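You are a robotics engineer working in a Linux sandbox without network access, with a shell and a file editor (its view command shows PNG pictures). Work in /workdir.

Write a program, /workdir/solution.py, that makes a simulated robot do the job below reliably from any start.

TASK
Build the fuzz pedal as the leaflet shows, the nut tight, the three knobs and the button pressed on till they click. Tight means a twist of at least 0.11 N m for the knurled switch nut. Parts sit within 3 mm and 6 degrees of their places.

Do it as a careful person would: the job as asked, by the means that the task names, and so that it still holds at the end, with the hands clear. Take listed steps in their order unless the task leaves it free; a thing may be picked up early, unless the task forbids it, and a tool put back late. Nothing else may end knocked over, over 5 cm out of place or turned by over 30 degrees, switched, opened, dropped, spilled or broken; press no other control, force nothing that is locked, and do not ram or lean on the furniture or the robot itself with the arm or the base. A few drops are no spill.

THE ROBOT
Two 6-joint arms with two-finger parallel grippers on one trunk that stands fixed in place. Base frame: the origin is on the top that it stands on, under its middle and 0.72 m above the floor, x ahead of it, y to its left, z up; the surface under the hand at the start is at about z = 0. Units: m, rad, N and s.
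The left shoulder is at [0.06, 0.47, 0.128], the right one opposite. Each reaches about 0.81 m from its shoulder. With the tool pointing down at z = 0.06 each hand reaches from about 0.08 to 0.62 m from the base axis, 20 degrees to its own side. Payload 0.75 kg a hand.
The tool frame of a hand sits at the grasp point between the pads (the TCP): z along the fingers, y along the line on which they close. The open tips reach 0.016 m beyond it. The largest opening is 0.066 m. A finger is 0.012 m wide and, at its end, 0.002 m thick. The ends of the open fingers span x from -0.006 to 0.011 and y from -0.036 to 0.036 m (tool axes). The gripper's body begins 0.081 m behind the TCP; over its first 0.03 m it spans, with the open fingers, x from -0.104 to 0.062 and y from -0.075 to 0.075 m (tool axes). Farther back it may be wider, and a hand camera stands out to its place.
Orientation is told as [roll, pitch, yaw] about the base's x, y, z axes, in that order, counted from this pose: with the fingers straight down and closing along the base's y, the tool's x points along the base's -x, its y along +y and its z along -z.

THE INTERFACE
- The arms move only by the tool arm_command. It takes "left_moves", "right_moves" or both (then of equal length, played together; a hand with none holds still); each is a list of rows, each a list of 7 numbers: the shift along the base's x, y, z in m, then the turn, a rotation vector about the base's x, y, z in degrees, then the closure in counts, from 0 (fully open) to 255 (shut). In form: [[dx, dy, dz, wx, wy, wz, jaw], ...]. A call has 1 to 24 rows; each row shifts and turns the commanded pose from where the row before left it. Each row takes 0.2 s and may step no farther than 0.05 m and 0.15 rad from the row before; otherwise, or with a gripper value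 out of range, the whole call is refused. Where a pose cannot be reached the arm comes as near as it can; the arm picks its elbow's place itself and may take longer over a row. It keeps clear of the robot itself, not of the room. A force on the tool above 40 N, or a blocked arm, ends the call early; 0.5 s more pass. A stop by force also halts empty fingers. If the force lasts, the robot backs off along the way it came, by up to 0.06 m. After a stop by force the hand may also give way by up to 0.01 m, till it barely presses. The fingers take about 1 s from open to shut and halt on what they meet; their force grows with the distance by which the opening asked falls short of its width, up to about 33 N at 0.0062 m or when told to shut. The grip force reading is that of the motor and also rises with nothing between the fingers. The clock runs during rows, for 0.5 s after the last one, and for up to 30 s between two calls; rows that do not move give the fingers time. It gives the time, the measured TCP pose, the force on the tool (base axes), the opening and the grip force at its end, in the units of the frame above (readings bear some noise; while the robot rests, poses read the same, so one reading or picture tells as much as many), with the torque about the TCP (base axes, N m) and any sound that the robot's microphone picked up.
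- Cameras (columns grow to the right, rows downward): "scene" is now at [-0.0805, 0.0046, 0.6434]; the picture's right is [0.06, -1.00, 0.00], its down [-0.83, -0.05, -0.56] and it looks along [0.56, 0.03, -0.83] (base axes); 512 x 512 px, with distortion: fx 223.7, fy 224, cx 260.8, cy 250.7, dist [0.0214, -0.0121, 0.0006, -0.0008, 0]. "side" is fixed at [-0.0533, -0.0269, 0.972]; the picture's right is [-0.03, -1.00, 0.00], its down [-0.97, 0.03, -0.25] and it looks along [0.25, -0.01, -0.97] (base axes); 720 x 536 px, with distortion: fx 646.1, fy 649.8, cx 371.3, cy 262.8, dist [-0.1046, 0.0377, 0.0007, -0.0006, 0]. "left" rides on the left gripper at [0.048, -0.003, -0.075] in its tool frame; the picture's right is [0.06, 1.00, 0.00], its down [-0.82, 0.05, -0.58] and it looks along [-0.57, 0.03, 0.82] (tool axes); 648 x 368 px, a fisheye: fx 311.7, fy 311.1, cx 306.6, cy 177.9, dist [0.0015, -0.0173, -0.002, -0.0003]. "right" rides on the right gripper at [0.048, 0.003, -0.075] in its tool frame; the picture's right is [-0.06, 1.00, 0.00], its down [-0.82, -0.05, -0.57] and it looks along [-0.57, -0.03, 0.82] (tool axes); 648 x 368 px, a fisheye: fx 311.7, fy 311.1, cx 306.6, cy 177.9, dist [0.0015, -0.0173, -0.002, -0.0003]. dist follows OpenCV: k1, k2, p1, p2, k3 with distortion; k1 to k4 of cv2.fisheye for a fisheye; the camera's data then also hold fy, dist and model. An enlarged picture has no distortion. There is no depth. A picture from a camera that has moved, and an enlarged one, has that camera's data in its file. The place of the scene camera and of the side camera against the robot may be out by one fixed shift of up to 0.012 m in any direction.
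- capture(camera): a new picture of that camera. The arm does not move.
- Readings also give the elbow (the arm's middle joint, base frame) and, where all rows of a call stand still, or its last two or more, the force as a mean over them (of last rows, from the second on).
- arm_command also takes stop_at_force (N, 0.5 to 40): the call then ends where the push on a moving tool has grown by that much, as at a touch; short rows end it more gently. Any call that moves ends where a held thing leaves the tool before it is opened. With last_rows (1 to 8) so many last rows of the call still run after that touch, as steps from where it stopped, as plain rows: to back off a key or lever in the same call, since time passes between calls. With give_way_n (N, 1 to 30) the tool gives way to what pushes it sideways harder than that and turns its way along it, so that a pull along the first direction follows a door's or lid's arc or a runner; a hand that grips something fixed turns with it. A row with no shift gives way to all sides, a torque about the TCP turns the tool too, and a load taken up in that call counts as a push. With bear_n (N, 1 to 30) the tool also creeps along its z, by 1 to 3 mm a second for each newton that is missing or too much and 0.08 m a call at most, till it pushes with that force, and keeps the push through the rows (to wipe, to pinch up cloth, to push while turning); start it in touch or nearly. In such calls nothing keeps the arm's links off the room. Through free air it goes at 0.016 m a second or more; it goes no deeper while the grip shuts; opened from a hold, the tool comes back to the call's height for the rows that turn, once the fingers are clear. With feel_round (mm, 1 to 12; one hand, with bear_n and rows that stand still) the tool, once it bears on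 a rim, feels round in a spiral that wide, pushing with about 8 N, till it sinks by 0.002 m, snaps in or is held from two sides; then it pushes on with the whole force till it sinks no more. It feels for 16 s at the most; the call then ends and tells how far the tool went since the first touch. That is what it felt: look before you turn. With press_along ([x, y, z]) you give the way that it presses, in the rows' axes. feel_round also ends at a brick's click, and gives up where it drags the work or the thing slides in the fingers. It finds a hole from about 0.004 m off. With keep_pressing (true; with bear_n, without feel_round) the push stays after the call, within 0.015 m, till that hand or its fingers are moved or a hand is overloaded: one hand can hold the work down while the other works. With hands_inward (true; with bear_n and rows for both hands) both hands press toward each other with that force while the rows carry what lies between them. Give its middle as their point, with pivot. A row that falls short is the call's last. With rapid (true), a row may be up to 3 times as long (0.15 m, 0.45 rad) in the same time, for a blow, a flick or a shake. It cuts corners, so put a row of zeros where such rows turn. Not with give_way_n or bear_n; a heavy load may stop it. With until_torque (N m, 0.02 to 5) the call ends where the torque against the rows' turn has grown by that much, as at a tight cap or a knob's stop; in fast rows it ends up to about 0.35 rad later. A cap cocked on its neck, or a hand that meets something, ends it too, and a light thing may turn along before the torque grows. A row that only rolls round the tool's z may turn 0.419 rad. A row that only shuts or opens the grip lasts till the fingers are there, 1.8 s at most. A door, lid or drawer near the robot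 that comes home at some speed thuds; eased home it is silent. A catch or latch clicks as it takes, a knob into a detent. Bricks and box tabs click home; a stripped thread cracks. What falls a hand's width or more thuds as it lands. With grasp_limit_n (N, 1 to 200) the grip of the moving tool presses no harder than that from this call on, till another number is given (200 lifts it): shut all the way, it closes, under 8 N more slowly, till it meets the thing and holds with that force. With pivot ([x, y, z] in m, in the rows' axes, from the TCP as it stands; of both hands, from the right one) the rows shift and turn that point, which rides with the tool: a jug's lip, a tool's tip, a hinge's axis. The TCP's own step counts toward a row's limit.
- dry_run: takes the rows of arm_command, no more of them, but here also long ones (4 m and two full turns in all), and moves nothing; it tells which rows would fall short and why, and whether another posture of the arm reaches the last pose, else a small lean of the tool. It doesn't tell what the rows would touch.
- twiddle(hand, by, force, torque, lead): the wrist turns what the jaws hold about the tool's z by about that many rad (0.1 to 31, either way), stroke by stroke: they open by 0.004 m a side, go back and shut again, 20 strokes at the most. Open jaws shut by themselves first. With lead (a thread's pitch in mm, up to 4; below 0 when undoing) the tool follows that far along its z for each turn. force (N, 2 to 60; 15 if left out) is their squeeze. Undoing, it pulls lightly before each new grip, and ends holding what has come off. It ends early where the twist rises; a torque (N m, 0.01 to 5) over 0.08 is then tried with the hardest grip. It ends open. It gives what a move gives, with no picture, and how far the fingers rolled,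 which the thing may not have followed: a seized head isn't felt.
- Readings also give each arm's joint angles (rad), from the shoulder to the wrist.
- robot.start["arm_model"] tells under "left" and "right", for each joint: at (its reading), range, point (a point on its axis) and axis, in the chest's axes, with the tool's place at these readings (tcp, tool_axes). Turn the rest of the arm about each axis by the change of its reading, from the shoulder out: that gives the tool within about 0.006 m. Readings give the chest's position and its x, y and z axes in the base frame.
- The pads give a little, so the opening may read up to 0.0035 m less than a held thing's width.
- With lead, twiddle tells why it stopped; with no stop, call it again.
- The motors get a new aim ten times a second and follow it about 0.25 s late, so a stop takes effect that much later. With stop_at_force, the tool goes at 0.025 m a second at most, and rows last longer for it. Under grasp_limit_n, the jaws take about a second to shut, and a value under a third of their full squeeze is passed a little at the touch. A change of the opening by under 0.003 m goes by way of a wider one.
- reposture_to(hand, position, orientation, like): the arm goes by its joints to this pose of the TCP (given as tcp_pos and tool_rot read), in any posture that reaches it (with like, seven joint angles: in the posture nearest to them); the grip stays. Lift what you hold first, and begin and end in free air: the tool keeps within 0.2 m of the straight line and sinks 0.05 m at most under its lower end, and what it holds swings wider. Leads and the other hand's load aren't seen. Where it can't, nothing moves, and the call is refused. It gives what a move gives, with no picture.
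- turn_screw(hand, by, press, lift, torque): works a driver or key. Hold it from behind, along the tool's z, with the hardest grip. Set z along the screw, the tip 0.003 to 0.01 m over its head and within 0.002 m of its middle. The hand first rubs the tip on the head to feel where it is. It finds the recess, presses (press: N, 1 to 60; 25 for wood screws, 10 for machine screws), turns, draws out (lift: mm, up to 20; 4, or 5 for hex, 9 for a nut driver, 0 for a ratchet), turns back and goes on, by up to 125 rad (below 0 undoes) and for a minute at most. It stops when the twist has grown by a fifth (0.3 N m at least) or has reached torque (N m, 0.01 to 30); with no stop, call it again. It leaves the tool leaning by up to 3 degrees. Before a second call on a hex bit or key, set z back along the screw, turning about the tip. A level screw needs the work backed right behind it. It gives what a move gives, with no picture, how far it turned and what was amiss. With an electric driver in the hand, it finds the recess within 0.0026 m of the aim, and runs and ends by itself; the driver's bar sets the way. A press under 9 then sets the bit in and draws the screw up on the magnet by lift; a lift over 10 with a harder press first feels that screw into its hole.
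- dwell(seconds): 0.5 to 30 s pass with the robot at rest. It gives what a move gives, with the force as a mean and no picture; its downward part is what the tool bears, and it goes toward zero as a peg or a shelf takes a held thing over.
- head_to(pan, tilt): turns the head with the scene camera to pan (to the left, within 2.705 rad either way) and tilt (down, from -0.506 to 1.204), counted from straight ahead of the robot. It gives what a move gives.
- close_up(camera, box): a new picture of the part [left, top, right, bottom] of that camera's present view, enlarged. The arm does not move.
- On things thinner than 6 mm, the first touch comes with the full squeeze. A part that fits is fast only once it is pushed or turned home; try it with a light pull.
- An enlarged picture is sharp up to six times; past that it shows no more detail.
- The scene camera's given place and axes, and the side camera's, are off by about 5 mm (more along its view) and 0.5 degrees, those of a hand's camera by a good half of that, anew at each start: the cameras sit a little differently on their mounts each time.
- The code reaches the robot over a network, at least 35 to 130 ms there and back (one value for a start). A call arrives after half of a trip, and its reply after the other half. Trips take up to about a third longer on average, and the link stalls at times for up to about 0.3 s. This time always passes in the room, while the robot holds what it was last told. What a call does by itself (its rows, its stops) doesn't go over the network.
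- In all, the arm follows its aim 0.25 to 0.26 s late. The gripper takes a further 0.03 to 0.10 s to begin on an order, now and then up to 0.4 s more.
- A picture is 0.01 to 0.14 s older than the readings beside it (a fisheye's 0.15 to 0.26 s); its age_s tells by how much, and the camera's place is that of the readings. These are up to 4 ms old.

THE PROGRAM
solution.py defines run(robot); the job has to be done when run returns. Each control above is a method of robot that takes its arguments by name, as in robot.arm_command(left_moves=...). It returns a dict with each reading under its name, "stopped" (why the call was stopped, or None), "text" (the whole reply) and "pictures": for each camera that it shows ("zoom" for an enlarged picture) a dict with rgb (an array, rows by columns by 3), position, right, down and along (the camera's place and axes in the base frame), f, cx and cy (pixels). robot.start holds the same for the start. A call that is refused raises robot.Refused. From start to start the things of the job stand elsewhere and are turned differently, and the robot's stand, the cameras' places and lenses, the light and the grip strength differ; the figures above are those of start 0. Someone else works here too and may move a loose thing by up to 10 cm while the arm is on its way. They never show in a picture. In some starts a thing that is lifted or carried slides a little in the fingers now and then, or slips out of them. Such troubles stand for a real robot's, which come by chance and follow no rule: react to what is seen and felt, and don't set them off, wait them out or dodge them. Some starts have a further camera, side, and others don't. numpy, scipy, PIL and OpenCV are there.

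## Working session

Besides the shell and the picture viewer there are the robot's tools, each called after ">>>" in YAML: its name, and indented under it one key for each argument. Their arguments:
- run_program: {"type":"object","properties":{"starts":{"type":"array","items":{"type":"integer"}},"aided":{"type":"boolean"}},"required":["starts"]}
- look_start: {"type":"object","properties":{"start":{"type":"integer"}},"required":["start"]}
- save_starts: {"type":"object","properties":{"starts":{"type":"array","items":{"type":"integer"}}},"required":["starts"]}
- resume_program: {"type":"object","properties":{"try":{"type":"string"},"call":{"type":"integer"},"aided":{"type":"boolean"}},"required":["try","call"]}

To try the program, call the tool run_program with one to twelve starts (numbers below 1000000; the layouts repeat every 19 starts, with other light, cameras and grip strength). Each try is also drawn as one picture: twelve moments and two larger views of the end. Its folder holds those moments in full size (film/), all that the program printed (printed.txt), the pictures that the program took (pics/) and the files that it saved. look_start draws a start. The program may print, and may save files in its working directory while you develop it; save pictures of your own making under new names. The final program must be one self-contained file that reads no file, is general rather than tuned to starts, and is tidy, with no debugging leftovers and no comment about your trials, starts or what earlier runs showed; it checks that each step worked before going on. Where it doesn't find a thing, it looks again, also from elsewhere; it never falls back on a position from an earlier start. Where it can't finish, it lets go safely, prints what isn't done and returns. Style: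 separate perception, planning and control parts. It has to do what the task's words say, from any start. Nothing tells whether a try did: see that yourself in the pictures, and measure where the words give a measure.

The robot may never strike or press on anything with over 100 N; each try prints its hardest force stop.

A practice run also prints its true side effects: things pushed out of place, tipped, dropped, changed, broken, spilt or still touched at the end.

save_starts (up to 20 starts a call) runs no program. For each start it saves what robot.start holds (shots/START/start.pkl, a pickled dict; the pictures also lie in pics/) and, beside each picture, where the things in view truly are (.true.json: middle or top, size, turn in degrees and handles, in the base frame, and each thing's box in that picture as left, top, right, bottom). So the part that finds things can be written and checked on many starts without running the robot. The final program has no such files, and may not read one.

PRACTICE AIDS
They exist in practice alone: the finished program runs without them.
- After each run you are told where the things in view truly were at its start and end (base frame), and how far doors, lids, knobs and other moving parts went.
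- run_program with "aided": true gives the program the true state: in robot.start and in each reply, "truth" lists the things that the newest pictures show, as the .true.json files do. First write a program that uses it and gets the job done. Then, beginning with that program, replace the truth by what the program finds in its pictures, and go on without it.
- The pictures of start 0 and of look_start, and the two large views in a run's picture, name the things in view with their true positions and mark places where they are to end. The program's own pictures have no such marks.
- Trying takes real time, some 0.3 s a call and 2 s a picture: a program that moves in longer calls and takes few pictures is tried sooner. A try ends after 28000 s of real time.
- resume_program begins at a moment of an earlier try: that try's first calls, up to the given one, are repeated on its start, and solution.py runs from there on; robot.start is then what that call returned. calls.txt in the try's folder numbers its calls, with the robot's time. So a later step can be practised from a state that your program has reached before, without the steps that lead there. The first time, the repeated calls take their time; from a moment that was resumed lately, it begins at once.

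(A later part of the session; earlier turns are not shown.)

```bash
cd /workdir && cat src/30_fit.py src/35_belief.py
```

```text
# ======================================================================================
# Perception: fitting a model's edges to a picture
# ======================================================================================

class View:
    """An enlarged (pinhole) picture with its brightness and colour gradients at several scales."""

    CHANNELS = np.array([[0.33, 0.45, 0.22], [0.9, -0.9, 0.0], [0.35, 0.35, -0.7]], np.float32)

    def __init__(self, picture):
        self.rgb = picture["rgb"]
        self.f, self.centre = float(picture["f"]), np.array([picture["cx"], picture["cy"]], float)
        self.size = np.array(self.rgb.shape[1::-1])
        self.frame = camera_frame(picture)
        self._levels = {}

    def project(self, points):
        return self.centre + self.f * points[:, :2] / np.maximum(points[:, 2:], 1e-4)

    def ray(self, pixels):
        pixels = np.atleast_2d(pixels)
        return np.c_[(pixels - self.centre) / self.f, np.ones(len(pixels))]

    def level(self, level):
        """Gradients along x and y and the local brightness of the picture halved `level` times."""
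        if level not in self._levels:
            image = cv2.transform(self.rgb.astype(np.float32), self.CHANNELS)
            for _ in range(level):
                image = cv2.pyrDown(image)
            image = cv2.GaussianBlur(image, (0, 0), 0.7)
            slopes = [cv2.Sobel(image, cv2.CV_32F, dx, 1 - dx, scale=0.125) for dx in (1, 0)]
            self._levels[level] = (*slopes, cv2.GaussianBlur(image[..., 0], (0, 0), 2.0) + 12)
        return self._levels[level]

    def oriented(self, level):
        """Edge strength for each of eight directions of the edge's normal, slightly widened."""
        if ("oriented", level) not in self._levels:
            gx, gy, light = self.level(level)
            xx, yy, xy = (gx * gx).sum(2), (gy * gy).sum(2), (gx * gy).sum(2)
            maps = []
            for angle in np.arange(8) * np.pi / 8:
                cos, sin = np.float32(np.cos(angle)), np.float32(np.sin(angle))
                across = cos * cos * xx + 2 * cos * sin * xy + sin * sin * yy
                power = np.maximum(across - 3 * (xx + yy - across), 0) / light ** 2
                strength = power / (power + np.float32(0.045 ** 2))
                maps.append(cv2.GaussianBlur(strength, (0, 0), 0.8) - 0.6 * cv2.blur(strength, (9, 9)))
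            self._levels["oriented", level] = maps
        return self._levels["oriented", level]


def camera_frame(picture):
    left, _, right = np.linalg.svd(np.array([picture["right"], picture["down"], picture["along"]], float).T)
    return pose(picture["position"], left @ right)


def visible_edges(view, shape, seen, blockers):
    """Pixels, normals, weights and pose derivatives of the edges in sight.

    `seen` is the part's pose in the camera frame; `blockers` lists (shape, pose in the camera
    frame, margin) of whatever may stand in front of it.
    """
    eye = inverse(seen)[:3, 3]
    points, tangents, weights = shape.edges(eye)
    in_camera = apply(seen, points)
    pixels = view.project(in_camera)
    keep = (weights > 0) & (in_camera[:, 2] > 0.02) & np.all((pixels > 4) & (pixels < view.size - 5), 1)
    keep[keep] = ~shape.hides(points[keep], eye, -0.12 * MM)
    for other, frame, margin in blockers:
        back = inverse(frame)
        keep[keep] = ~other.hides(apply(back, in_camera[keep]), back[:3, 3], margin)
    points, in_camera, pixels = points[keep], in_camera[keep], pixels[keep]
    along = (view.project(in_camera + 1e-4 * tangents[keep] @ seen[:3, :3].T) - pixels) * in_camera[:, 2:] / view.f / 1e-4
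    normals = unit(np.c_[-along[:, 1], along[:, 0]])
    depth = in_camera[:, 2:]
    by_shift = view.f / depth * np.c_[normals, -(normals * in_camera[:, :2]).sum(1) / depth[:, 0]] @ seen[:3, :3]
    weights = weights[keep] * np.clip(np.linalg.norm(along, axis=1), 0, 1)
    return pixels, normals, weights, np.c_[by_shift, np.cross(points, by_shift)]


def edge_peaks(view, level, pixels, normals, reach):
    """Offsets (in full-size pixels) and strengths of the edges found along each normal."""
    scale = 2 ** level
    steps = np.arange(-reach - 1, reach + 2, dtype=np.float32)
    tangents = np.c_[normals[:, 1], -normals[:, 0]]
    grid = (pixels[:, None, None] / scale + steps[None, :, None, None] * normals[:, None, None]
            + np.array([-2.0, 0, 2.0])[None, None, :, None] * tangents[:, None, None])
    grid = grid.reshape(len(pixels), -1, 2).astype(np.float32)
    gx, gy, light = (cv2.remap(image, grid, None, cv2.INTER_LINEAR, borderMode=cv2.BORDER_REPLICATE)
                     .reshape(len(pixels), len(steps), 3, -1).mean(2) for image in view.level(level))
    nx, ny = normals[:, 0, None, None], normals[:, 1, None, None]
    across, along = ((gx * nx + gy * ny) ** 2).sum(2), ((gx * ny - gy * nx) ** 2).sum(2)
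    size = np.sqrt(across)
    before, here, after = size[:, :-2], size[:, 1:-1], size[:, 2:]
    around = np.minimum(np.roll(size, 3, 1), np.roll(size, -3, 1))[:, 1:-1]
    power = np.maximum((here - 0.7 * np.minimum(around, here)) ** 2 - 4 * along[:, 1:-1], 0)
    strength = ((here >= before) & (here > after)) * np.sqrt(power) / light[:, 1:-1, 0]
    offsets = steps[1:-1] + np.clip(0.5 * (before - after) / np.minimum(before - 2 * here + after, -1e-6), -0.5, 0.5)
    return offsets * scale, strength


@dataclass
class Fit:
    seen: np.ndarray            # the part's pose in the camera frame
    information: np.ndarray     # what the picture alone says about a step of that pose
    score: float                # share of the expected edges that were found
    support: float              # weight of the edges found

    @property
    def merit(self):
        """The edges found less most of those missed; unlike the score, it does not favour a part's plainer side."""
        return self.support * (1.8 - 0.8 / max(self.score, 1e-6))


def match_edges(offsets, strength, predicted, width):
    """Where each sample's edge most likely lies, how sure that is, and how well it is met."""
    near = np.exp(-0.5 * ((offsets - predicted[:, None]) / width) ** 2)
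    power = strength ** 2
    votes = near * power / (power + 0.08 ** 2)
    total = votes.sum(1) + 1e-9
    return (votes * offsets).sum(1) / total, total / (total + 0.1), (near * power / (power + 0.03 ** 2)).max(1)


def refine(view, shape, seen, prior, covariance, blockers=(), levels=(2, 1, 0, 0)):
    """Pull the pose onto the picture's edges, from coarse to fine, held near the prior pose."""
    stiffness = np.linalg.inv(covariance)
    fit = Fit(seen, np.zeros((6, 6)), 0.0, 0.0)
    for level in levels:
        pixels, normals, weights, slopes = visible_edges(view, shape, fit.seen, blockers)
        if len(pixels) < 12:
            return Fit(fit.seen, np.zeros((6, 6)), 0.0, 0.0)
        offsets, strength = edge_peaks(view, level, pixels, normals, 7)
        error, step = offset(prior, fit.seen), np.zeros(6)
        noise = np.hypot(0.5 * 2 ** level, 0.06 * MM * view.f / np.linalg.norm(fit.seen[:3, 3]))
        worth = weights * min(1.0, 40 / weights.sum()) / noise ** 2
        for width in np.array([2.6, 2.6, 1.9, 1.9, 1.4, 1.4, 1.1, 1.1]) * 2 ** level:
            target, sure, _ = match_edges(offsets, strength, slopes @ step, width)
            information = slopes.T @ (slopes * (sure * worth)[:, None])
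            step = np.linalg.solve(information + stiffness, slopes.T @ (sure * worth * target) - stiffness @ error)
        found = match_edges(offsets, strength, slopes @ step, 1.3 * 2 ** level)[2] @ weights
        fit = Fit(nudged(fit.seen, step), information, found / weights.sum(), found)
    return fit


def slide(view, shape, seen, radius, level, blockers=()):
    """The best shift of the model across the picture within `radius` pixels: (score, shifted pose)."""
    pixels, normals, weights, _ = visible_edges(view, shape, seen, blockers)
    if len(pixels) < 12:
        return -1.0, seen
    every = max(1, len(pixels) // 140)
    pixels, normals, weights = pixels[::every], normals[::every], weights[::every]
    scale = 2 ** level
    reach = int(np.ceil(radius / scale))
    maps = view.oriented(level)
    height, width = maps[0].shape
    bins = np.round(np.arctan2(normals[:, 1], normals[:, 0]) / (np.pi / 8)).astype(int) % 8
    total = np.zeros((2 * reach + 1, 2 * reach + 1), np.float32)
    for (u, v), direction, weight in zip(np.round(pixels / scale).astype(int) - reach, bins, weights.astype(np.float32)):
        u0, v0, u1, v1 = max(u, 0), max(v, 0), min(u + 2 * reach + 1, width), min(v + 2 * reach + 1, height)
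        total[v0 - v:v1 - v, u0 - u:u1 - u] += weight * maps[direction][v0:v1, u0:u1]
    row, column = np.unravel_index(np.argmax(total), total.shape)
    middle = pixels.mean(0)
    old, new = unit(view.ray([middle, middle + scale * np.array([column - reach, row - reach])]))
    return total[row, column] / (weights.sum() + 3), pose(rotation=rot(np.cross(old, new))) @ seen


def guesses(view, shape, prior, covariance, blockers, level):
    """Poses round the prior that differ in the model's size and turn, spaced to suit the level."""
    _, normals, weights, slopes = visible_edges(view, shape, prior, blockers)
    if len(weights) < 12:
        return [prior]
    root = np.linalg.cholesky(covariance)
    scale = np.sqrt(weights / weights.sum())[:, None]
    moves = scale * slopes @ root
    moves -= scale * normals @ np.linalg.lstsq(scale * normals, moves, rcond=None)[0]
    _, sizes, ways = np.linalg.svd(moves, full_matrices=False)
    spacing = 1.5 * 2 ** level
    while np.prod(2 * (counts := np.floor(2.5 * sizes / spacing + 0.3).astype(int)) + 1) > 80:
        spacing *= 1.15
    steps = [np.array(index) * spacing / np.maximum(sizes, 1e-6)
             for index in itertools.product(*(range(-n, n + 1) for n in counts))]
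    return [nudged(prior, root @ ways.T @ step) for step in steps if step @ step < 12]


def level_for(shape, per_metre):
    """How often a picture may be halved for a search while the part stays recognisable."""
    return int(np.clip(np.log2(np.ptp(shape.corners(), axis=0).max() * per_metre / 45), 0, 2))


def locate(view, shape, priors, covariance, blockers=(), keep=3):
    """Search the picture round each prior pose and return the fit that explains it best."""
    middle = shape.middle()
    per_metre = view.f / max(np.linalg.norm(apply(priors[0], middle)), 0.03)
    to_middle = carried_over(pose(middle))[:3]
    across = priors[0][:3, :3] @ to_middle
    across -= np.outer(unit(apply(priors[0], middle)), unit(apply(priors[0], middle)) @ across)
    radius = 3 * np.sqrt(np.linalg.eigvalsh(across @ covariance @ across.T)[-1]) * per_metre + 8
    level = level_for(shape, per_metre)
    tried = [(*slide(view, shape, guess, radius, level, blockers), prior)
             for prior in priors for guess in guesses(view, shape, prior, covariance, blockers, level)]
    tried.sort(key=lambda entry: -entry[0])
    levels = (*range(level, 0, -1), 0, 0)
    stiffness = np.linalg.inv(covariance)
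    fits = []
    for _, start, prior in tried[:keep]:
        fit = refine(view, shape, start, prior, covariance, blockers, (level, *levels))
        error = offset(prior, fit.seen)
        fits.append((fit.support / (fit.support / max(fit.score, 1e-6) + 8) - 0.002 * error @ stiffness @ error, fit))
    return max(fits, key=lambda entry: entry[0])[1]


def best_of(view, shape, candidates, reach, covariance, blockers=(), keep=6):
    """The best fit among many candidate poses, each of which may lie `reach` off across the picture."""
    per_metre = view.f / np.linalg.norm(candidates[0][:3, 3])
    slid = [slide(view, shape, seen, reach * per_metre, level_for(shape, per_metre), blockers) for seen in candidates]
    slid.sort(key=lambda entry: -entry[0])
    return max((locate(view, shape, [seen], covariance, blockers, keep=2) for _, seen in slid[:keep]), key=lambda fit: fit.score)


def colours_at(view, seen, points):
    """The picture's colours at points of a part's frame, given as an array of rows by columns by 3."""
    pixels = view.project(apply(seen, points.reshape(-1, 3))).reshape(*points.shape[:2], 2).astype(np.float32)
    return cv2.remap(view.rgb.astype(np.float32), pixels, None, cv2.INTER_LINEAR, borderMode=cv2.BORDER_REPLICATE)


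def pointer_turn(view, seen):
    """By how much a knob's pointer is turned from the y of the fitted pose, and how clearly it shows."""
    turns, radii = np.arange(180) * 2 * DEG, np.linspace(2.5, 6, 8) * MM
    points = np.dstack([-np.outer(radii, np.sin(turns)), np.outer(radii, np.cos(turns)), np.full((8, 180), 16.1 * MM)])
    light = np.log(colours_at(view, seen, points) + 10)
    beside = np.roll(light, 15, 1), np.roll(light, -15, 1)
    stripe = np.median(np.minimum(*(np.linalg.norm(light - side, axis=2) for side in beside)), 0)
    stripe = np.convolve(np.tile(stripe, 3), np.ones(7) / 7, "same")[180:360]
    near = np.abs(wrap(turns - turns[np.argmax(stripe)])) < 25 * DEG
    return np.angle((stripe[near] ** 2 * np.exp(1j * turns[near])).sum()), stripe.max() - stripe[~near].max()


# ======================================================================================
# Perception: one joint estimate of where hands, cameras and things truly are
# ======================================================================================

class Belief:
    """A Kalman filter over a tree of frames whose root, None, is the robot's base frame.

    A hand hangs on its arm's read joint angles plus two unknown errors for each joint: a lasting
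    bias, and a play that changes whenever the joint turns.
    """

    BIAS = np.array([15, 20, 20, 40, 40, 40]) * 1e-3
    PLAY = np.array([1.2, 1.5, 2.0, 4.0, 4.0, 4.0]) * 1e-3

    def __init__(self):
        self.parent, self.local, self.block = {}, {}, {}
        self.shapes, self.chains, self.angles = {}, {}, {}
        self.covariance = np.zeros((0, 0))

    def add_arm(self, hand, chain, angles):
        self.chains[hand], self.angles[hand] = chain, angles
        self.place(hand + " bias", None, np.zeros(6), np.diag(self.BIAS ** 2))
        self.place(hand + " play", None, np.zeros(6), np.diag(self.PLAY ** 2))
        self.place(hand, None, pose(), spread(0.5 * MM, 0.15 * DEG))

    def place(self, name, parent, local, covariance):
        """Set a frame anew, forgetting what was known of it."""
        if name not in self.block:
            self.block[name] = slice(len(self.covariance), len(self.covariance) + 6)
            self.covariance = block_diag(self.covariance, covariance)
        block = self.block[name]
        self.covariance[block, :] = self.covariance[:, block] = 0
        self.covariance[block, block] = covariance
        self.parent[name], self.local[name] = parent, local

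    def loosen(self, name, covariance):
        self.covariance[self.block[name], self.block[name]] += covariance

    def attach(self, name, parent):
        """Let a frame ride on another one from now on."""
        local, slopes = self._between(parent, name)
        change = np.eye(len(self.covariance))
        change[self.block[name]] = slopes
        self.covariance = change @ self.covariance @ change.T
        self.parent[name], self.local[name] = parent, local

    def restate(self, name, change):
        """Replace a frame by one that is fixed to it, as when a part turns out to lie the other way round."""
        block, slopes = self.block[name], carried_over(change)
        self.local[name] = self.local[name] @ change
        self.covariance[block, :] = slopes @ self.covariance[block, :]
        self.covariance[:, block] = self.covariance[:, block] @ slopes.T

    def riders(self, name):
        """The things that ride on a frame."""
        return [other for other in self.shapes if self.parent[other] == name]

    def goes_with_hand(self, name):
        return name is not None and (name in HANDS or self.goes_with_hand(self.parent[name]))

    def arm_moved(self, hand, angles):
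        kept = np.exp(-np.abs(angles - self.angles[hand]) / 0.04 - 0.02)
        block = self.block[hand + " play"]
        self.covariance[block, :] *= kept[:, None]
        self.covariance[:, block] *= kept
        self.covariance[block, block] += np.diag((1 - kept ** 2) * self.PLAY ** 2)
        self.local[hand + " play"] *= kept
        self.angles[hand] = angles

    def true_chain(self, hand):
        """The arm's kinematics from read joint angles to where the fingers truly are."""
        chain = copy.copy(self.chains[hand])
        chain.zero = chain.zero - self.local[hand + " bias"] - self.local[hand + " play"]
        chain.tool = chain.tool @ self.local[hand]
        return chain

    def _frame(self, name):
        slopes = np.zeros((6, len(self.covariance)))
        if name is None:
            return pose(), slopes
        if name in self.chains:
            frame, by_joint = self.true_chain(name).jacobian(self.angles[name])
            slopes[:, self.block[name + " bias"]] = slopes[:, self.block[name + " play"]] = by_joint
        else:
            above, slopes = self._frame(self.parent[name])
            frame, slopes = above @ self.local[name], carried_over(self.local[name]) @ slopes
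        slopes[:, self.block[name]] += np.eye(6)
        return frame, slopes

    def _between(self, outer, name):
        (first, first_slopes), (second, second_slopes) = self._frame(outer), self._frame(name)
        between = inverse(first) @ second
        return between, second_slopes - carried_over(between) @ first_slopes

    def pose(self, name, outer=None):
        return self._between(outer, name)[0]

    def doubt(self, name, outer=None):
        slopes = self._between(outer, name)[1]
        return slopes @ self.covariance @ slopes.T

    def observe(self, name, outer, measured, information):
        """Take in a measurement of one frame's pose in another; it may leave directions open."""
        start, change = dict(self.local), np.zeros(len(self.covariance))
        for _ in range(3):
            between, slopes = self._between(outer, name)
            reach = self.covariance @ slopes.T
            gain = reach @ np.linalg.solve(np.eye(6) + information @ slopes @ reach, information)
            change = gain @ (offset(between, measured) + slopes @ change)
            for key, block in self.block.items():
                self.local[key] = start[key] + change[block] if start[key].ndim == 1 else nudged(start[key], change[block])
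        self.covariance -= gain @ reach.T
        self.covariance = (self.covariance + self.covariance.T) / 2
```

```bash
cd /workdir && cat src/40_survey.py src/45_eyes.py
```

```text
# ======================================================================================
# Perception: the table as the scene camera sees it
# ======================================================================================

# Redness, blueness and brightness against the green mat (logarithms), and how much each may differ.
COLOURS = {
    "mat": ((0, 0, -0.2), (0.06, 0.06, 0.6)),
    "tray": ((0.05, 0.19, 0), (0.04, 0.045, 0.3)),
    "base": ((0.15, 0.1, 0.15), (0.06, 0.045, 0.7)),
    "battery": ((0.22, -0.8, 0.35), (0.14, 0.4, 0.4)),
    "board": ((-0.37, -0.26, -0.7), (0.19, 0.17, 0.9)),
    "shell": ((0.68, -0.7, 0), (0.17, 0.25, 0.5)),
    "washer": ((0.11, 0.11, 0.5), (0.07, 0.06, 0.35)),
    "nut": ((0.14, 0.075, 0), (0.1, 0.045, 0.6)),
    "red": ((1.15, 0, -0.8), (0.3, 0.15, 0.6)),
    "cream": ((0.15, -0.04, 0.4), (0.08, 0.06, 0.3)),
    "blue": ((-0.22, 0.55, -0.3), (0.15, 0.15, 0.4)),
    "button": ((0.56, 0.8, -0.9), (0.15, 0.15, 0.8)),
}
LARGE = ("shell", "base", "board", "battery")
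SMALL = ("button", "red", "blue", "washer", "cream", "nut")
PALE = ("base", "washer", "cream")
FEET = ("left foot", "right foot", "post's foot")


def tones(light):
    return np.stack([light[..., 0] - light[..., 1], light[..., 2] - light[..., 1], light[..., 1]], -1)


def along_sight(camera, point, height):
    """The place at this height that shows in the camera where the point does."""
    eye = camera[:3, 3]
    return eye + (point - eye) * (eye[2] - height) / (eye[2] - point[2])


class TableMap:
    """Pictures laid flat on the table, in colours relative to the mat; rows run along x, columns along y."""

    CELL, LOW, SIZE, HEIGHT = 1.0 * MM, np.array([-0.07, -0.5]), (640, 1040), 8 * MM

    def __init__(self, views, camera):
        self.views, self.camera = views, camera
        cells = self.place(np.indices(self.SIZE).reshape(2, -1).T)
        in_camera = apply(inverse(camera), cells)
        light, inset = np.zeros((*self.SIZE, 3), np.float32), np.zeros(self.SIZE)
        for view in views:
            pixels = view.project(in_camera).reshape(*self.SIZE, 2).astype(np.float32)
            depth = np.minimum(pixels, view.size - 1 - pixels).min(2)
            colours = cv2.remap(np.log(view.rgb.astype(np.float32) + 10), pixels, None, cv2.INTER_LINEAR)
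            light[depth > inset], inset = colours[depth > inset], np.maximum(inset, depth)
        self.known = inset > 0
        light = cv2.GaussianBlur(light, (0, 0), 0.8)
        self.colour = self.against_mat(light)
        self.white = np.median((self.colour - tones(light))[self.known], 0)
        self.glaring = light.max(2) > np.log(190)

    def place(self, cells):
        cells = np.atleast_2d(cells)
        return np.c_[self.LOW + cells * self.CELL, np.full(len(cells), self.HEIGHT)]

    def cells(self, points):
        """Where points above the table show in the map."""
        eye = self.camera[:3, 3]
        flat = eye[:2] + (points[:, :2] - eye[:2]) * (eye[2] - self.HEIGHT) / (eye[2] - points[:, 2:])
        return (flat - self.LOW) / self.CELL

    def against_mat(self, light):
        """Redness, blueness and brightness (as logarithms) less those of the mat nearby."""
        colour = tones(light)
        coarse, known = colour[::4, ::4], self.known[::4, ::4]
        greenness = -coarse[..., :2].sum(2)
        usual = np.median(coarse[known & (greenness > np.percentile(greenness[known], 50))], 0)
        mat = np.broadcast_to(usual, coarse.shape)
        for tolerance, reach in (((0.07, 0.07, 0.6), 20), ((0.045, 0.045, 0.35), 12)):
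            weight = cv2.erode((known & np.all(np.abs(coarse - mat) < tolerance, 2)).astype(np.float32), np.ones((3, 3)))
            mat = ((cv2.GaussianBlur(coarse * weight[..., None], (0, 0), reach) + 1e-3 * mat)
                   / (cv2.GaussianBlur(weight, (0, 0), reach)[..., None] + 1e-3))
        return colour - cv2.resize(mat.astype(np.float32), self.SIZE[::-1])

    def likeness(self, name, leeway=1):
        """How well each cell suits a thing's colour; a pale thing that glares may be bleached to white."""
        usual, tolerance = np.float32(COLOURS[name])
        error = (self.colour - usual) / tolerance
        if name in PALE:
            bleach = (self.white - usual) / tolerance * np.float32([1, 1, 0])
            error -= (self.glaring * np.clip(error @ bleach / (bleach @ bleach + 1e-6), 0, 1))[..., None] * bleach
        like = self.known * np.exp(-0.25 * ((error / leeway) ** 2).sum(2) ** 2)
        return like if leeway == 1 else like * (1 - self.likeness("mat")) * (1 - self.likeness("tray"))

    def covered(self, shape, frame, rim=2):
        """The cells in which a thing shows, with a rim of so many cells."""
        mask = np.zeros(self.SIZE, np.uint8)
        for corners in shape.pieces:
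            cells = self.cells(np.minimum(apply(frame, corners), (1, 1, 0.3)))
            cv2.fillConvexPoly(mask, cv2.convexHull(np.int32(cells[:, ::-1])), 1)
        return cv2.dilate(mask, np.ones((2 * rim + 1,) * 2)) > 0

    def spots(self, name, free, leeway):
        """The likeliest places of a part, by colour and size, in the free cells: (likeness, point)."""
        like = self.likeness(name, leeway) * free
        size = np.ptp(PARTS[name].shape.corners(), axis=0)[:2].min() / self.CELL
        if name in LARGE:
            response = cv2.GaussianBlur(like, (0, 0), 0.3 * size)
        else:
            radius = np.hypot(*np.mgrid[-22:23, -22:23]) / (size / 2)
            body = (radius < 1) & (radius > 0.6 * (name in RINGS))
            rest = ~body & (np.abs(radius - 1.2) > 0.2) & (radius < 1.8)
            response = cv2.filter2D(like, -1, np.float32(body / body.sum() - rest / rest.sum()))
        peaks = np.argwhere((response == cv2.dilate(response, np.ones((25, 25)))) & (response > 0.08) & free)
        strengths = response[tuple(peaks.T)]
        return [(strengths[k], self.place(peaks[k])[0]) for k in np.argsort(-strengths)[:4]]

    def trays(self):
        """The middle, turn and size (mm) of each grey tray."""
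        grey = cv2.morphologyEx(np.uint8(self.likeness("tray") > 0.4), cv2.MORPH_OPEN, np.ones((7, 7)))
        for outline in cv2.findContours(grey, cv2.RETR_EXTERNAL, cv2.CHAIN_APPROX_SIMPLE)[0]:
            if cv2.contourArea(outline) > 5000:
                middle, size, turn = cv2.minAreaRect(outline[:, 0, ::-1].copy())
                yield self.place(np.array(middle))[0], turn * DEG, np.array(size) + 8

    def back_edge(self):
        """How far ahead the mat is free: up to the leaflets, or else as far as the map goes."""
        share = (self.likeness("mat") > 0.3)[:, 480:900].mean(1)
        covered = np.flatnonzero((share < 0.12) & (np.arange(len(share)) > 380))
        return self.place(np.array([covered[0] if len(covered) else len(share), 520]))[0]

    def view_of(self, point):
        """The picture that has the point farthest from its border."""
        seen = apply(inverse(self.camera), [point])
        return max(self.views, key=lambda view: np.minimum(view.project(seen), view.size - view.project(seen)).min())

    def raised(self, point, height):
        return along_sight(self.camera, point, height)


class Survey:
    """Finds things on the table, mainly with the scene camera, and enters them in the belief."""

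    NAME = "scene camera"

    def __init__(self, robot, belief, mistaken=()):
        self.robot, self.belief = robot, belief
        robot.head_to(pan=0.0, tilt=1.1)
        self.whole = View(robot.capture(camera="scene")["pictures"]["scene"])
        belief.place(self.NAME, None, self.whole.frame, spread(8 * MM, 0.5 * DEG))
        self.mistaken = list(mistaken)      # (name, place) of finds that a closer look did not bear out
        self.rough = set()                  # the parts that no hand's camera has seen yet

    def picture(self, points):
        """An enlarged picture that takes in these points."""
        pixels = self.whole.project(apply(inverse(self.whole.frame), points))
        box = np.clip([pixels.min(0), pixels.max(0)], 0, self.whole.size - 1)
        return View(self.robot.close_up(camera="scene", box=[int(edge) for edge in box.ravel()])["pictures"]["zoom"])

    def table_map(self):
        views = [self.picture([(x, y + side, 0) for x in xs for side in (-0.17, 0.17)])
                 for xs in ((-0.06, 0.3), (0.22, 0.6)) for y in (-0.33, -0.1, 0.13, 0.36)]
        return TableMap(views, self.belief.pose(self.NAME))

    def enter(self, name, shape, frame, covariance, camera, height_doubt):
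        """Enter a thing as seen from a camera, whose errors it shares; its distance follows from its height."""
        seen = inverse(self.belief.pose(camera)) @ frame
        sight = np.r_[unit(seen[:3, :3].T @ seen[:3, 3]), 0, 0, 0]
        self.belief.shapes[name] = shape
        self.belief.place(name, camera, seen, covariance + 0.1 ** 2 * np.outer(sight, sight))
        self.belief.attach(name, None)
        upward = np.r_[frame[2, :3], 0, 0, 0]
        self.belief.observe(name, None, frame, np.outer(upward, upward) / height_doubt ** 2)

    def furnish(self, table):
        """Enter what stays where it is: the trays, the leaflets and the microphone."""
        close = spread(1 * MM, 0.01 * DEG)
        for k, (middle, turn, size) in enumerate(table.trays()):
            self.enter(f"tray {k}", tray_shape(*size), pose(middle * (1, 1, 0), rot(turn * EZ)), close, self.NAME, 1 * MM)
        edge = table.raised(table.back_edge(), 0.0)
        self.enter("leaflets", leaflet_shape(), pose(edge), close, self.NAME, 1 * MM)
        self.find_microphone([edge[0] - 0.03], 14)

    def find_microphone(self, distances, margin, least=-1):
        """Enter the microphone, which hangs about this far ahead, with so many millimetres of room round it."""
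        view = self.picture([(x + more, y, z) for x in distances for more in (-0.07, 0.03) for y in (-0.35, 0.35) for z in (0.15, 0.4)])
        camera, shape = self.belief.pose(self.NAME), microphone_shape()
        tried = [slide(view, shape, inverse(camera) @ pose((x, y, 0)), 0.035 * view.f / 0.6, 0)
                 for x in distances for y in np.arange(-0.32, 0.33, 0.04)]
        score, seen = max(tried, key=lambda entry: entry[0])
        if score > least:
            spot = along_sight(camera, apply(camera @ seen, shape.middle()), shape.middle()[2]) * (1, 1, 0)
            self.enter("microphone", pillar((24 + margin, 226 - margin, 480)), pose(spot), spread(1 * MM, 0.01 * DEG), self.NAME, 1 * MM)

    def floor_under(self, table, point, name):
        """The height of what a part lies on if it shows at this point of the map: mat, tray or shell."""
        heights = np.arange(40, 0, -1) * MM
        sight = np.array([table.raised(point, height) for height in heights])
        inside = [shape.distance(apply(inverse(self.belief.pose(other)), sight)) < 0.5 * MM
                  for other, shape in self.belief.shapes.items()
                  if other.startswith("tray") or (other == "shell" and name in SMALL)]
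        return max([0.0, *heights[np.any(inside, 0)]]) if inside else 0.0

    def free_cells(self, table, name, taken):
        """Where the map can show this part rather than one of the things named."""
        free = np.ones(table.SIZE, bool)
        for other in (*FEET, "leaflets", *taken):
            if other != name and other in self.belief.shapes:
                rim = 16 if other in FEET and name in SMALL else 2
                free &= ~table.covered(self.belief.shapes[other], self.belief.pose(other), rim)
        return free

    def mistakes_at(self, name, point):
        return sum(other == name and np.hypot(*(place - point)[:2]) < 0.025 for other, place in self.mistaken)

    def fit_at(self, table, name, point):
        """The best fit of a part's edges at a spot of the map, however it is turned there."""
        shape, view, back = plain_shape(name), table.view_of(point), inverse(table.camera)
        floor = self.floor_under(table, point, name) * (0.5 if name in LARGE else 2 if name == "washer" else 1)
        shows_at = {"base": 5 * MM, "board": 5 * MM}.get(name, 1.5 * shape.middle()[2])
        frame = pose(table.raised(point, floor + shows_at) * (1, 1, 0) + floor * EZ)
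        tilt = {"base": 0.5, "shell": 4}.get(name, 7)
        covariance = spread(3 * MM, np.array([tilt, tilt, 3]) * DEG)
        if name in LARGE:
            candidates = [back @ turned for turned in spun(frame, range(0, 360, 8))]
            fit = best_of(view, shape, candidates, 0.3 * np.ptp(shape.corners(), axis=0).max(), covariance)
        else:
            fit = locate(view, shape, [back @ frame], covariance, keep=1)
        found = table.camera @ fit.seen if name in LARGE or fit.score > 0.5 else frame
        return fit.score, pose(table.raised(found[:3, 3], floor), found[:3, :3])

    def find(self, table, name, taken, leeway=1):
        """The pose at which the map shows a part, or None."""
        spots = table.spots(name, self.free_cells(table, name, taken), leeway)
        strongest = max((strength for strength, point in spots if not self.mistakes_at(name, point)), default=0)
        best = (0.6, None)
        for strength, point in spots:
            if strength > 0.5 * strongest or name in SMALL:
                score, frame = self.fit_at(table, name, point)
                raised = name == "washer" and frame[2, 3] > 0       # a flat washer is laid out where fingers can take it
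                merit = score + strength * (1 + raised) if name in SMALL else 1.5 * score + 0.3 * strength
                best = max(best, (merit - 0.55 * self.mistakes_at(name, frame[:3, 3]), frame), key=lambda entry: entry[0])
        return best[1]

    def update(self, table, camera=NAME):
        """Enter the loose parts and the pedal wherever they are not yet known to be."""
        belief = self.belief
        pedal = belief.riders("base")
        placed = [name for name in belief.shapes if belief.parent[name] in ("base", *HANDS)]
        for name in (*LARGE, *SMALL):
            shows = "shell" if name == "base" and "shell" in pedal else name
            if name in placed:
                continue
            taken = [other for other in (LARGE if name in LARGE else PARTS)
                     if not (name == "base" and other in ("base", *pedal)) and belief.parent.get(other) not in HANDS]
            frame = self.find(table, shows, taken)
            if frame is None and name not in belief.shapes:
                frame = self.find(table, shows, [other for other in taken if other not in LARGE])
            if frame is None and name not in belief.shapes:
                frame = self.find(table, shows, taken, leeway=2.5)
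            if frame is not None:
                if name == "base":
                    frame = levelled(frame if shows == name else frame @ inverse(belief.local[shows]))
                if name not in belief.shapes or np.hypot(*(belief.pose(name) - frame)[:2, 3]) > 0.015:
                    tilt = 1 if name == "base" else 8
                    self.enter(name, plain_shape(name), frame, spread(3.5 * MM, np.array([tilt, tilt, 4]) * DEG), camera, 4 * MM)
                    self.rough.add(name)


# ======================================================================================
# Perception: looking with a hand's camera
# ======================================================================================

class HandCamera:
    """Takes enlarged pictures from one hand and works what they show into the belief."""

    def __init__(self, robot, belief, hand):
        picture = robot.start["pictures"][hand]
        self.robot, self.belief, self.hand, self.name = robot, belief, hand, hand + " camera"
        self.f, self.centre = picture["f"], np.array([picture["cx"], picture["cy"]])
        self.size = np.array(picture["rgb"].shape[1::-1])
        self.mount = inverse(read_pose(robot.start, hand)) @ camera_frame(picture)
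        self.finger_sightings = 0
        belief.place(self.name, hand, self.mount, spread(3.5 * MM, 0.35 * DEG))

    def pixels(self, points):
        """Where points of the camera frame lie in the whole fisheye picture."""
        aside = np.linalg.norm(points[:, :2], axis=1, keepdims=True)
        return self.centre + self.f * np.arctan2(aside, points[:, 2:]) * unit(points[:, :2])

    def snap(self, name):
        """A picture of as much of the thing as can be in sight, wherever it may be."""
        seen = self.belief.pose(name, self.name)
        points = self.belief.shapes[name].edges(inverse(seen)[:3, 3])[0]
        for shape, frame, margin in self.blockers(name):
            back = inverse(frame)
            open_view = ~shape.hides(apply(back @ seen, points), back[:3, 3], margin - 1.5 * MM)
            points = points[open_view] if open_view.sum() > 10 else points
        doubt = np.sqrt(np.linalg.eigvalsh(self.belief.doubt(name, self.name)[:3, :3])[-1])
        return self.picture(apply(seen, points), 3 * doubt)

    def picture(self, points, slack):
        """An enlarged picture of points of the camera frame, with this much room round them."""
        spots, slack = self.pixels(points), 8 + self.f * slack / np.linalg.norm(points.mean(0))
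        limits = np.maximum(self.centre - 210, 0), np.minimum(self.centre + 210, self.size - 1)
        low, high = np.clip(spots.min(0) - slack, *limits), np.clip(spots.max(0) + slack, *limits)
        half = np.maximum((high - low) / 2, 55)
        middle = np.clip((low + high) / 2, half, self.size - half - 1)
        return self.close_up([*(middle - half), *(middle + half)])

    def close_up(self, box):
        view = View(self.robot.close_up(camera=self.hand, box=[int(edge) for edge in box])["pictures"]["zoom"])
        chain = self.belief.chains[self.hand]
        angles = chain.solve(view.frame @ inverse(self.mount), self.belief.angles[self.hand])
        if angles is not None:
            self.belief.arm_moved(self.hand, angles)
        return view

    def blockers(self, name):
        """What may stand between the camera and the thing."""
        found = []
        place = self.belief.pose(name)[:3, 3]
        for other, shape in self.belief.shapes.items():
            if other != name and (other in PARTS or other == self.hand) and (name, other) != ("switch", "base"):
                if np.linalg.norm(self.belief.pose(other)[:3, 3] - place) < 0.2:
                    touching = {self.belief.parent[other], other} & {self.belief.parent[name], name} - {None}
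                    margin = 0.8 * MM if other == self.hand else -0.2 * MM if touching else 1.0 * MM
                    found.append((shape, self.belief.pose(other, self.name), margin))
        return found

    def fit(self, view, name, change=pose()):
        """The thing's best fit in the view, sought round where it is believed to be, or round a changed pose."""
        slopes = carried_over(change)
        covariance = 1.5 * slopes @ self.belief.doubt(name, self.name) @ slopes.T + spread(0.2 * MM, 0.3 * DEG)
        prior = self.belief.pose(name, self.name) @ change
        return locate(view, self.belief.shapes[name], [prior], covariance, self.blockers(name))

    def fit_level(self, view, name):
        """The best fit of a part that stands level, as most do."""
        frame, covariance = self.belief.pose(name), spread(0.2 * MM, np.array([1.5, 1.5, 4]) * DEG)
        covariance[:3, :3] += 1.5 * self.belief.doubt(name, self.name)[:3, :3]
        prior = inverse(self.belief.pose(self.name)) @ shifted(levelled(frame), frame[2, 3] * EZ)
        return locate(view, self.belief.shapes[name], [prior], covariance, self.blockers(name))

    def take_in(self, name, fit):
        """Work a fit into the belief, allowing for the model's own errors."""
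        sight = fit.seen[:3, :3].T @ fit.seen[:3, 3]
        floor = spread(0.06 * MM, 0.15 * DEG)
        floor[:3, :3] += np.outer(sight, sight) * 0.003 ** 2
        information = fit.information @ np.linalg.inv(np.eye(6) + floor @ fit.information)
        self.belief.observe(name, self.name, fit.seen, information)

    def surprise(self, name, fit):
        """The squared distance, in standard deviations, of a fit from what was believed."""
        error = offset(self.belief.pose(name, self.name), fit.seen)
        doubt = self.belief.doubt(name, self.name) + spread(0.25 * MM, 0.3 * DEG)
        return error @ np.linalg.solve(np.eye(6) + fit.information @ doubt, fit.information @ error)

    def in_sight(self, name):
        """Whether enough of a thing's edges should show for a fit."""
        seen = self.belief.pose(name, self.name)
        points, _, weights = self.belief.shapes[name].edges(inverse(seen)[:3, 3])
        open_view = ~self.belief.shapes[name].hides(points, inverse(seen)[:3, 3], -0.12 * MM)
        for shape, frame, margin in self.blockers(name):
            open_view &= ~shape.hides(apply(inverse(frame) @ seen, points), inverse(frame)[:3, 3], margin)
        return weights[open_view].sum() > 18

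    def look(self, name, slacks=(spread(0, 0),), loose=None):
        """Measure a thing; returns whether it was seen.

        The thing, or the frame `loose` that it rides on, may have moved since the last look:
        `slacks` are covariances of such a move, tried in turn.
        """
        for slack in slacks if self.in_sight(name) else ():
            self.belief.loosen(loose or name, slack)
            fit = self.fit(self.snap(name), name)
            if fit.score > 0.5 and fit.support > 12 and self.surprise(name, fit) < 40:
                self.take_in(name, fit)
                return True
            self.belief.loosen(loose or name, -slack)
        return False

    def turn_of(self, name):
        """By how much a thing has turned about the upright since the last look; the belief stays as it is."""
        slack = spread(4 * MM, np.array([2, 2, 8]) * DEG)
        self.belief.loosen(name, slack)
        fit = self.fit(self.snap(name), name)
        self.belief.loosen(name, -slack)
        return abs(yaw_of(inverse(self.belief.pose(name, self.name)) @ fit.seen)) if fit.score > 0.5 else np.inf

    def find_among(self, name, candidates, loose=None):
        """Find a thing that has moved far, near one of these poses; the frame `loose`, if given, has slid with it."""
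        belief, shape = self.belief, self.belief.shapes[name]
        candidates = [inverse(belief.pose(self.name)) @ frame for frame in candidates]
        view = self.picture(np.vstack([apply(seen, shape.corners()) for seen in candidates]), 0.004)
        fit = best_of(view, shape, candidates, 0.008, spread(2 * MM, 5 * DEG), self.blockers(name))
        if fit.score < 0.6:
            return False
        between = belief.pose(name, loose or name)
        move = between @ inverse(belief.pose(name, self.name)) @ fit.seen @ inverse(between)
        belief.restate(loose or name, levelled(move) if loose else move)
        return self.look(name, [sliding(3) if loose else spread(1.5 * MM, 4 * DEG)], loose)

    def find_fingers(self):
        """Learn how the camera sits on the hand from the open fingers in its picture."""
        fit = self.fit(self.close_up([*(self.centre - 160), *(self.centre + 160)]), self.hand)
        if fit.score > 0.7:
            self.belief.observe(self.hand, self.name, fit.seen, fit.information)
            self.finger_sightings += 1

    def any_way_round(self, view, name):
        """The best fit of a part near its believed place, whichever side it lies on and however it is turned."""
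        shape, frame = self.belief.shapes[name], self.belief.pose(name)
        under = pose((*apply(frame, shape.middle())[:2], apply(frame, shape.corners())[:, 2].min().clip(0)))
        back, fits = inverse(self.belief.pose(self.name)), []
        reach = 0.008 + 2 * np.sqrt(np.trace(self.belief.doubt(name, self.name)[:3, :3]) / 3)
        for roll in (0,) if name == "base" else (0, 90, 180, -90):
            turns = (0,) if name in SMALL and roll % 180 == 0 else range(0, 360, 12)
            candidates = [back @ turned @ resting(name, roll) for turned in spun(under, turns)]
            fits.append(best_of(view, shape, candidates, reach, spread(4 * MM, 7 * DEG), self.blockers(name), 2 if roll else 5))
        return max(fits, key=lambda fit: fit.merit)

    def colour_of(self, view, name, seen):
        """The knob or button whose hue a fitted part has, against that of the whole picture."""
        shape = self.belief.shapes[name]
        points = shape.middle() + 0.92 * (shape.samples[None, :, :3] - shape.middle())
        hues = tones(np.log(colours_at(view, seen, points) + 10))[0] - np.median(tones(np.log(view.rgb[::8, ::8] + 10.0)), (0, 1))
        errors = np.array([np.linalg.norm((hues - COLOURS[other][0])[:, :2], axis=1) for other in CLICKING])
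        votes = np.bincount(errors.argmin(0), minlength=len(CLICKING))
        return CLICKING[np.argmax(votes * [0.25 if other in PALE else 1 for other in CLICKING])]     # glare pales any colour

    def recognise(self, name):
        """A first look at a part: whether it is there, and which way round it lies."""
        belief = self.belief
        belief.shapes[name] = plain_shape(name)
        view = self.snap(name)
        other = self.fit(view, name, spun(pose(), [180])[0]) if name in LARGE else self.fit_level(view, name)
        fit = max(self.fit(view, name), other, key=lambda fit: fit.merit)
        if fit.score < 0.72:
            belief.loosen(name, sliding(6))
            wider = self.snap(name)
            other = self.any_way_round(wider, name)
            if other.score > 0.6 and other.merit > fit.merit + 5:
                fit, view = other, wider
        if fit.score < 0.5 or (name in CLICKING and self.colour_of(view, name, fit.seen) != name):
            return False
        self.turn_over(name, (inverse(belief.pose(name, self.name)) @ fit.seen)[:3, :3])
        self.allow_for_move(name, fit)
        self.take_in(name, fit)
        if name in (*RINGS, *SHAFTS) and tilt_of(belief.pose(name)) > (90 if name in RINGS else 135) * DEG:
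            self.turn_over(name, rot(np.pi * EX))       # the outline is the same either way up
        if name in SHAFTS and tilt_of(belief.pose(name)) < 45 * DEG:
            self.find_pointer(view, name)
        return True

    def allow_for_move(self, name, fit):
        """Put a part that is found far from its believed place down to a move, rather than to the arm's errors."""
        shift = np.linalg.norm((self.belief.pose(name, self.name) - fit.seen)[:3, 3])
        excess = max(shift ** 2 / 3 - np.trace(self.belief.doubt(name, self.name)[:3, :3]) / 2, 0)
        self.belief.loosen(name, spread(np.sqrt(excess + (2 * MM) ** 2), np.array([0, 0, 5] if name == "base" else [5, 5, 5]) * DEG))

    def turn_over(self, name, turn):
        middle = self.belief.shapes[name].middle()
        self.belief.restate(name, pose(middle - turn @ middle, turn))

    def find_pointer(self, view, name):
        """Give an upright knob its turn; where its top shows no pointer, it stands on its head."""
        turn, clarity = pointer_turn(view, self.belief.pose(name, self.name))
        if clarity > 0.15:
            self.belief.restate(name, pose(rotation=rot(turn * EZ)))
            self.belief.shapes[name] = PARTS[name].shape
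        else:
            self.turn_over(name, rot(np.pi * EX))
```

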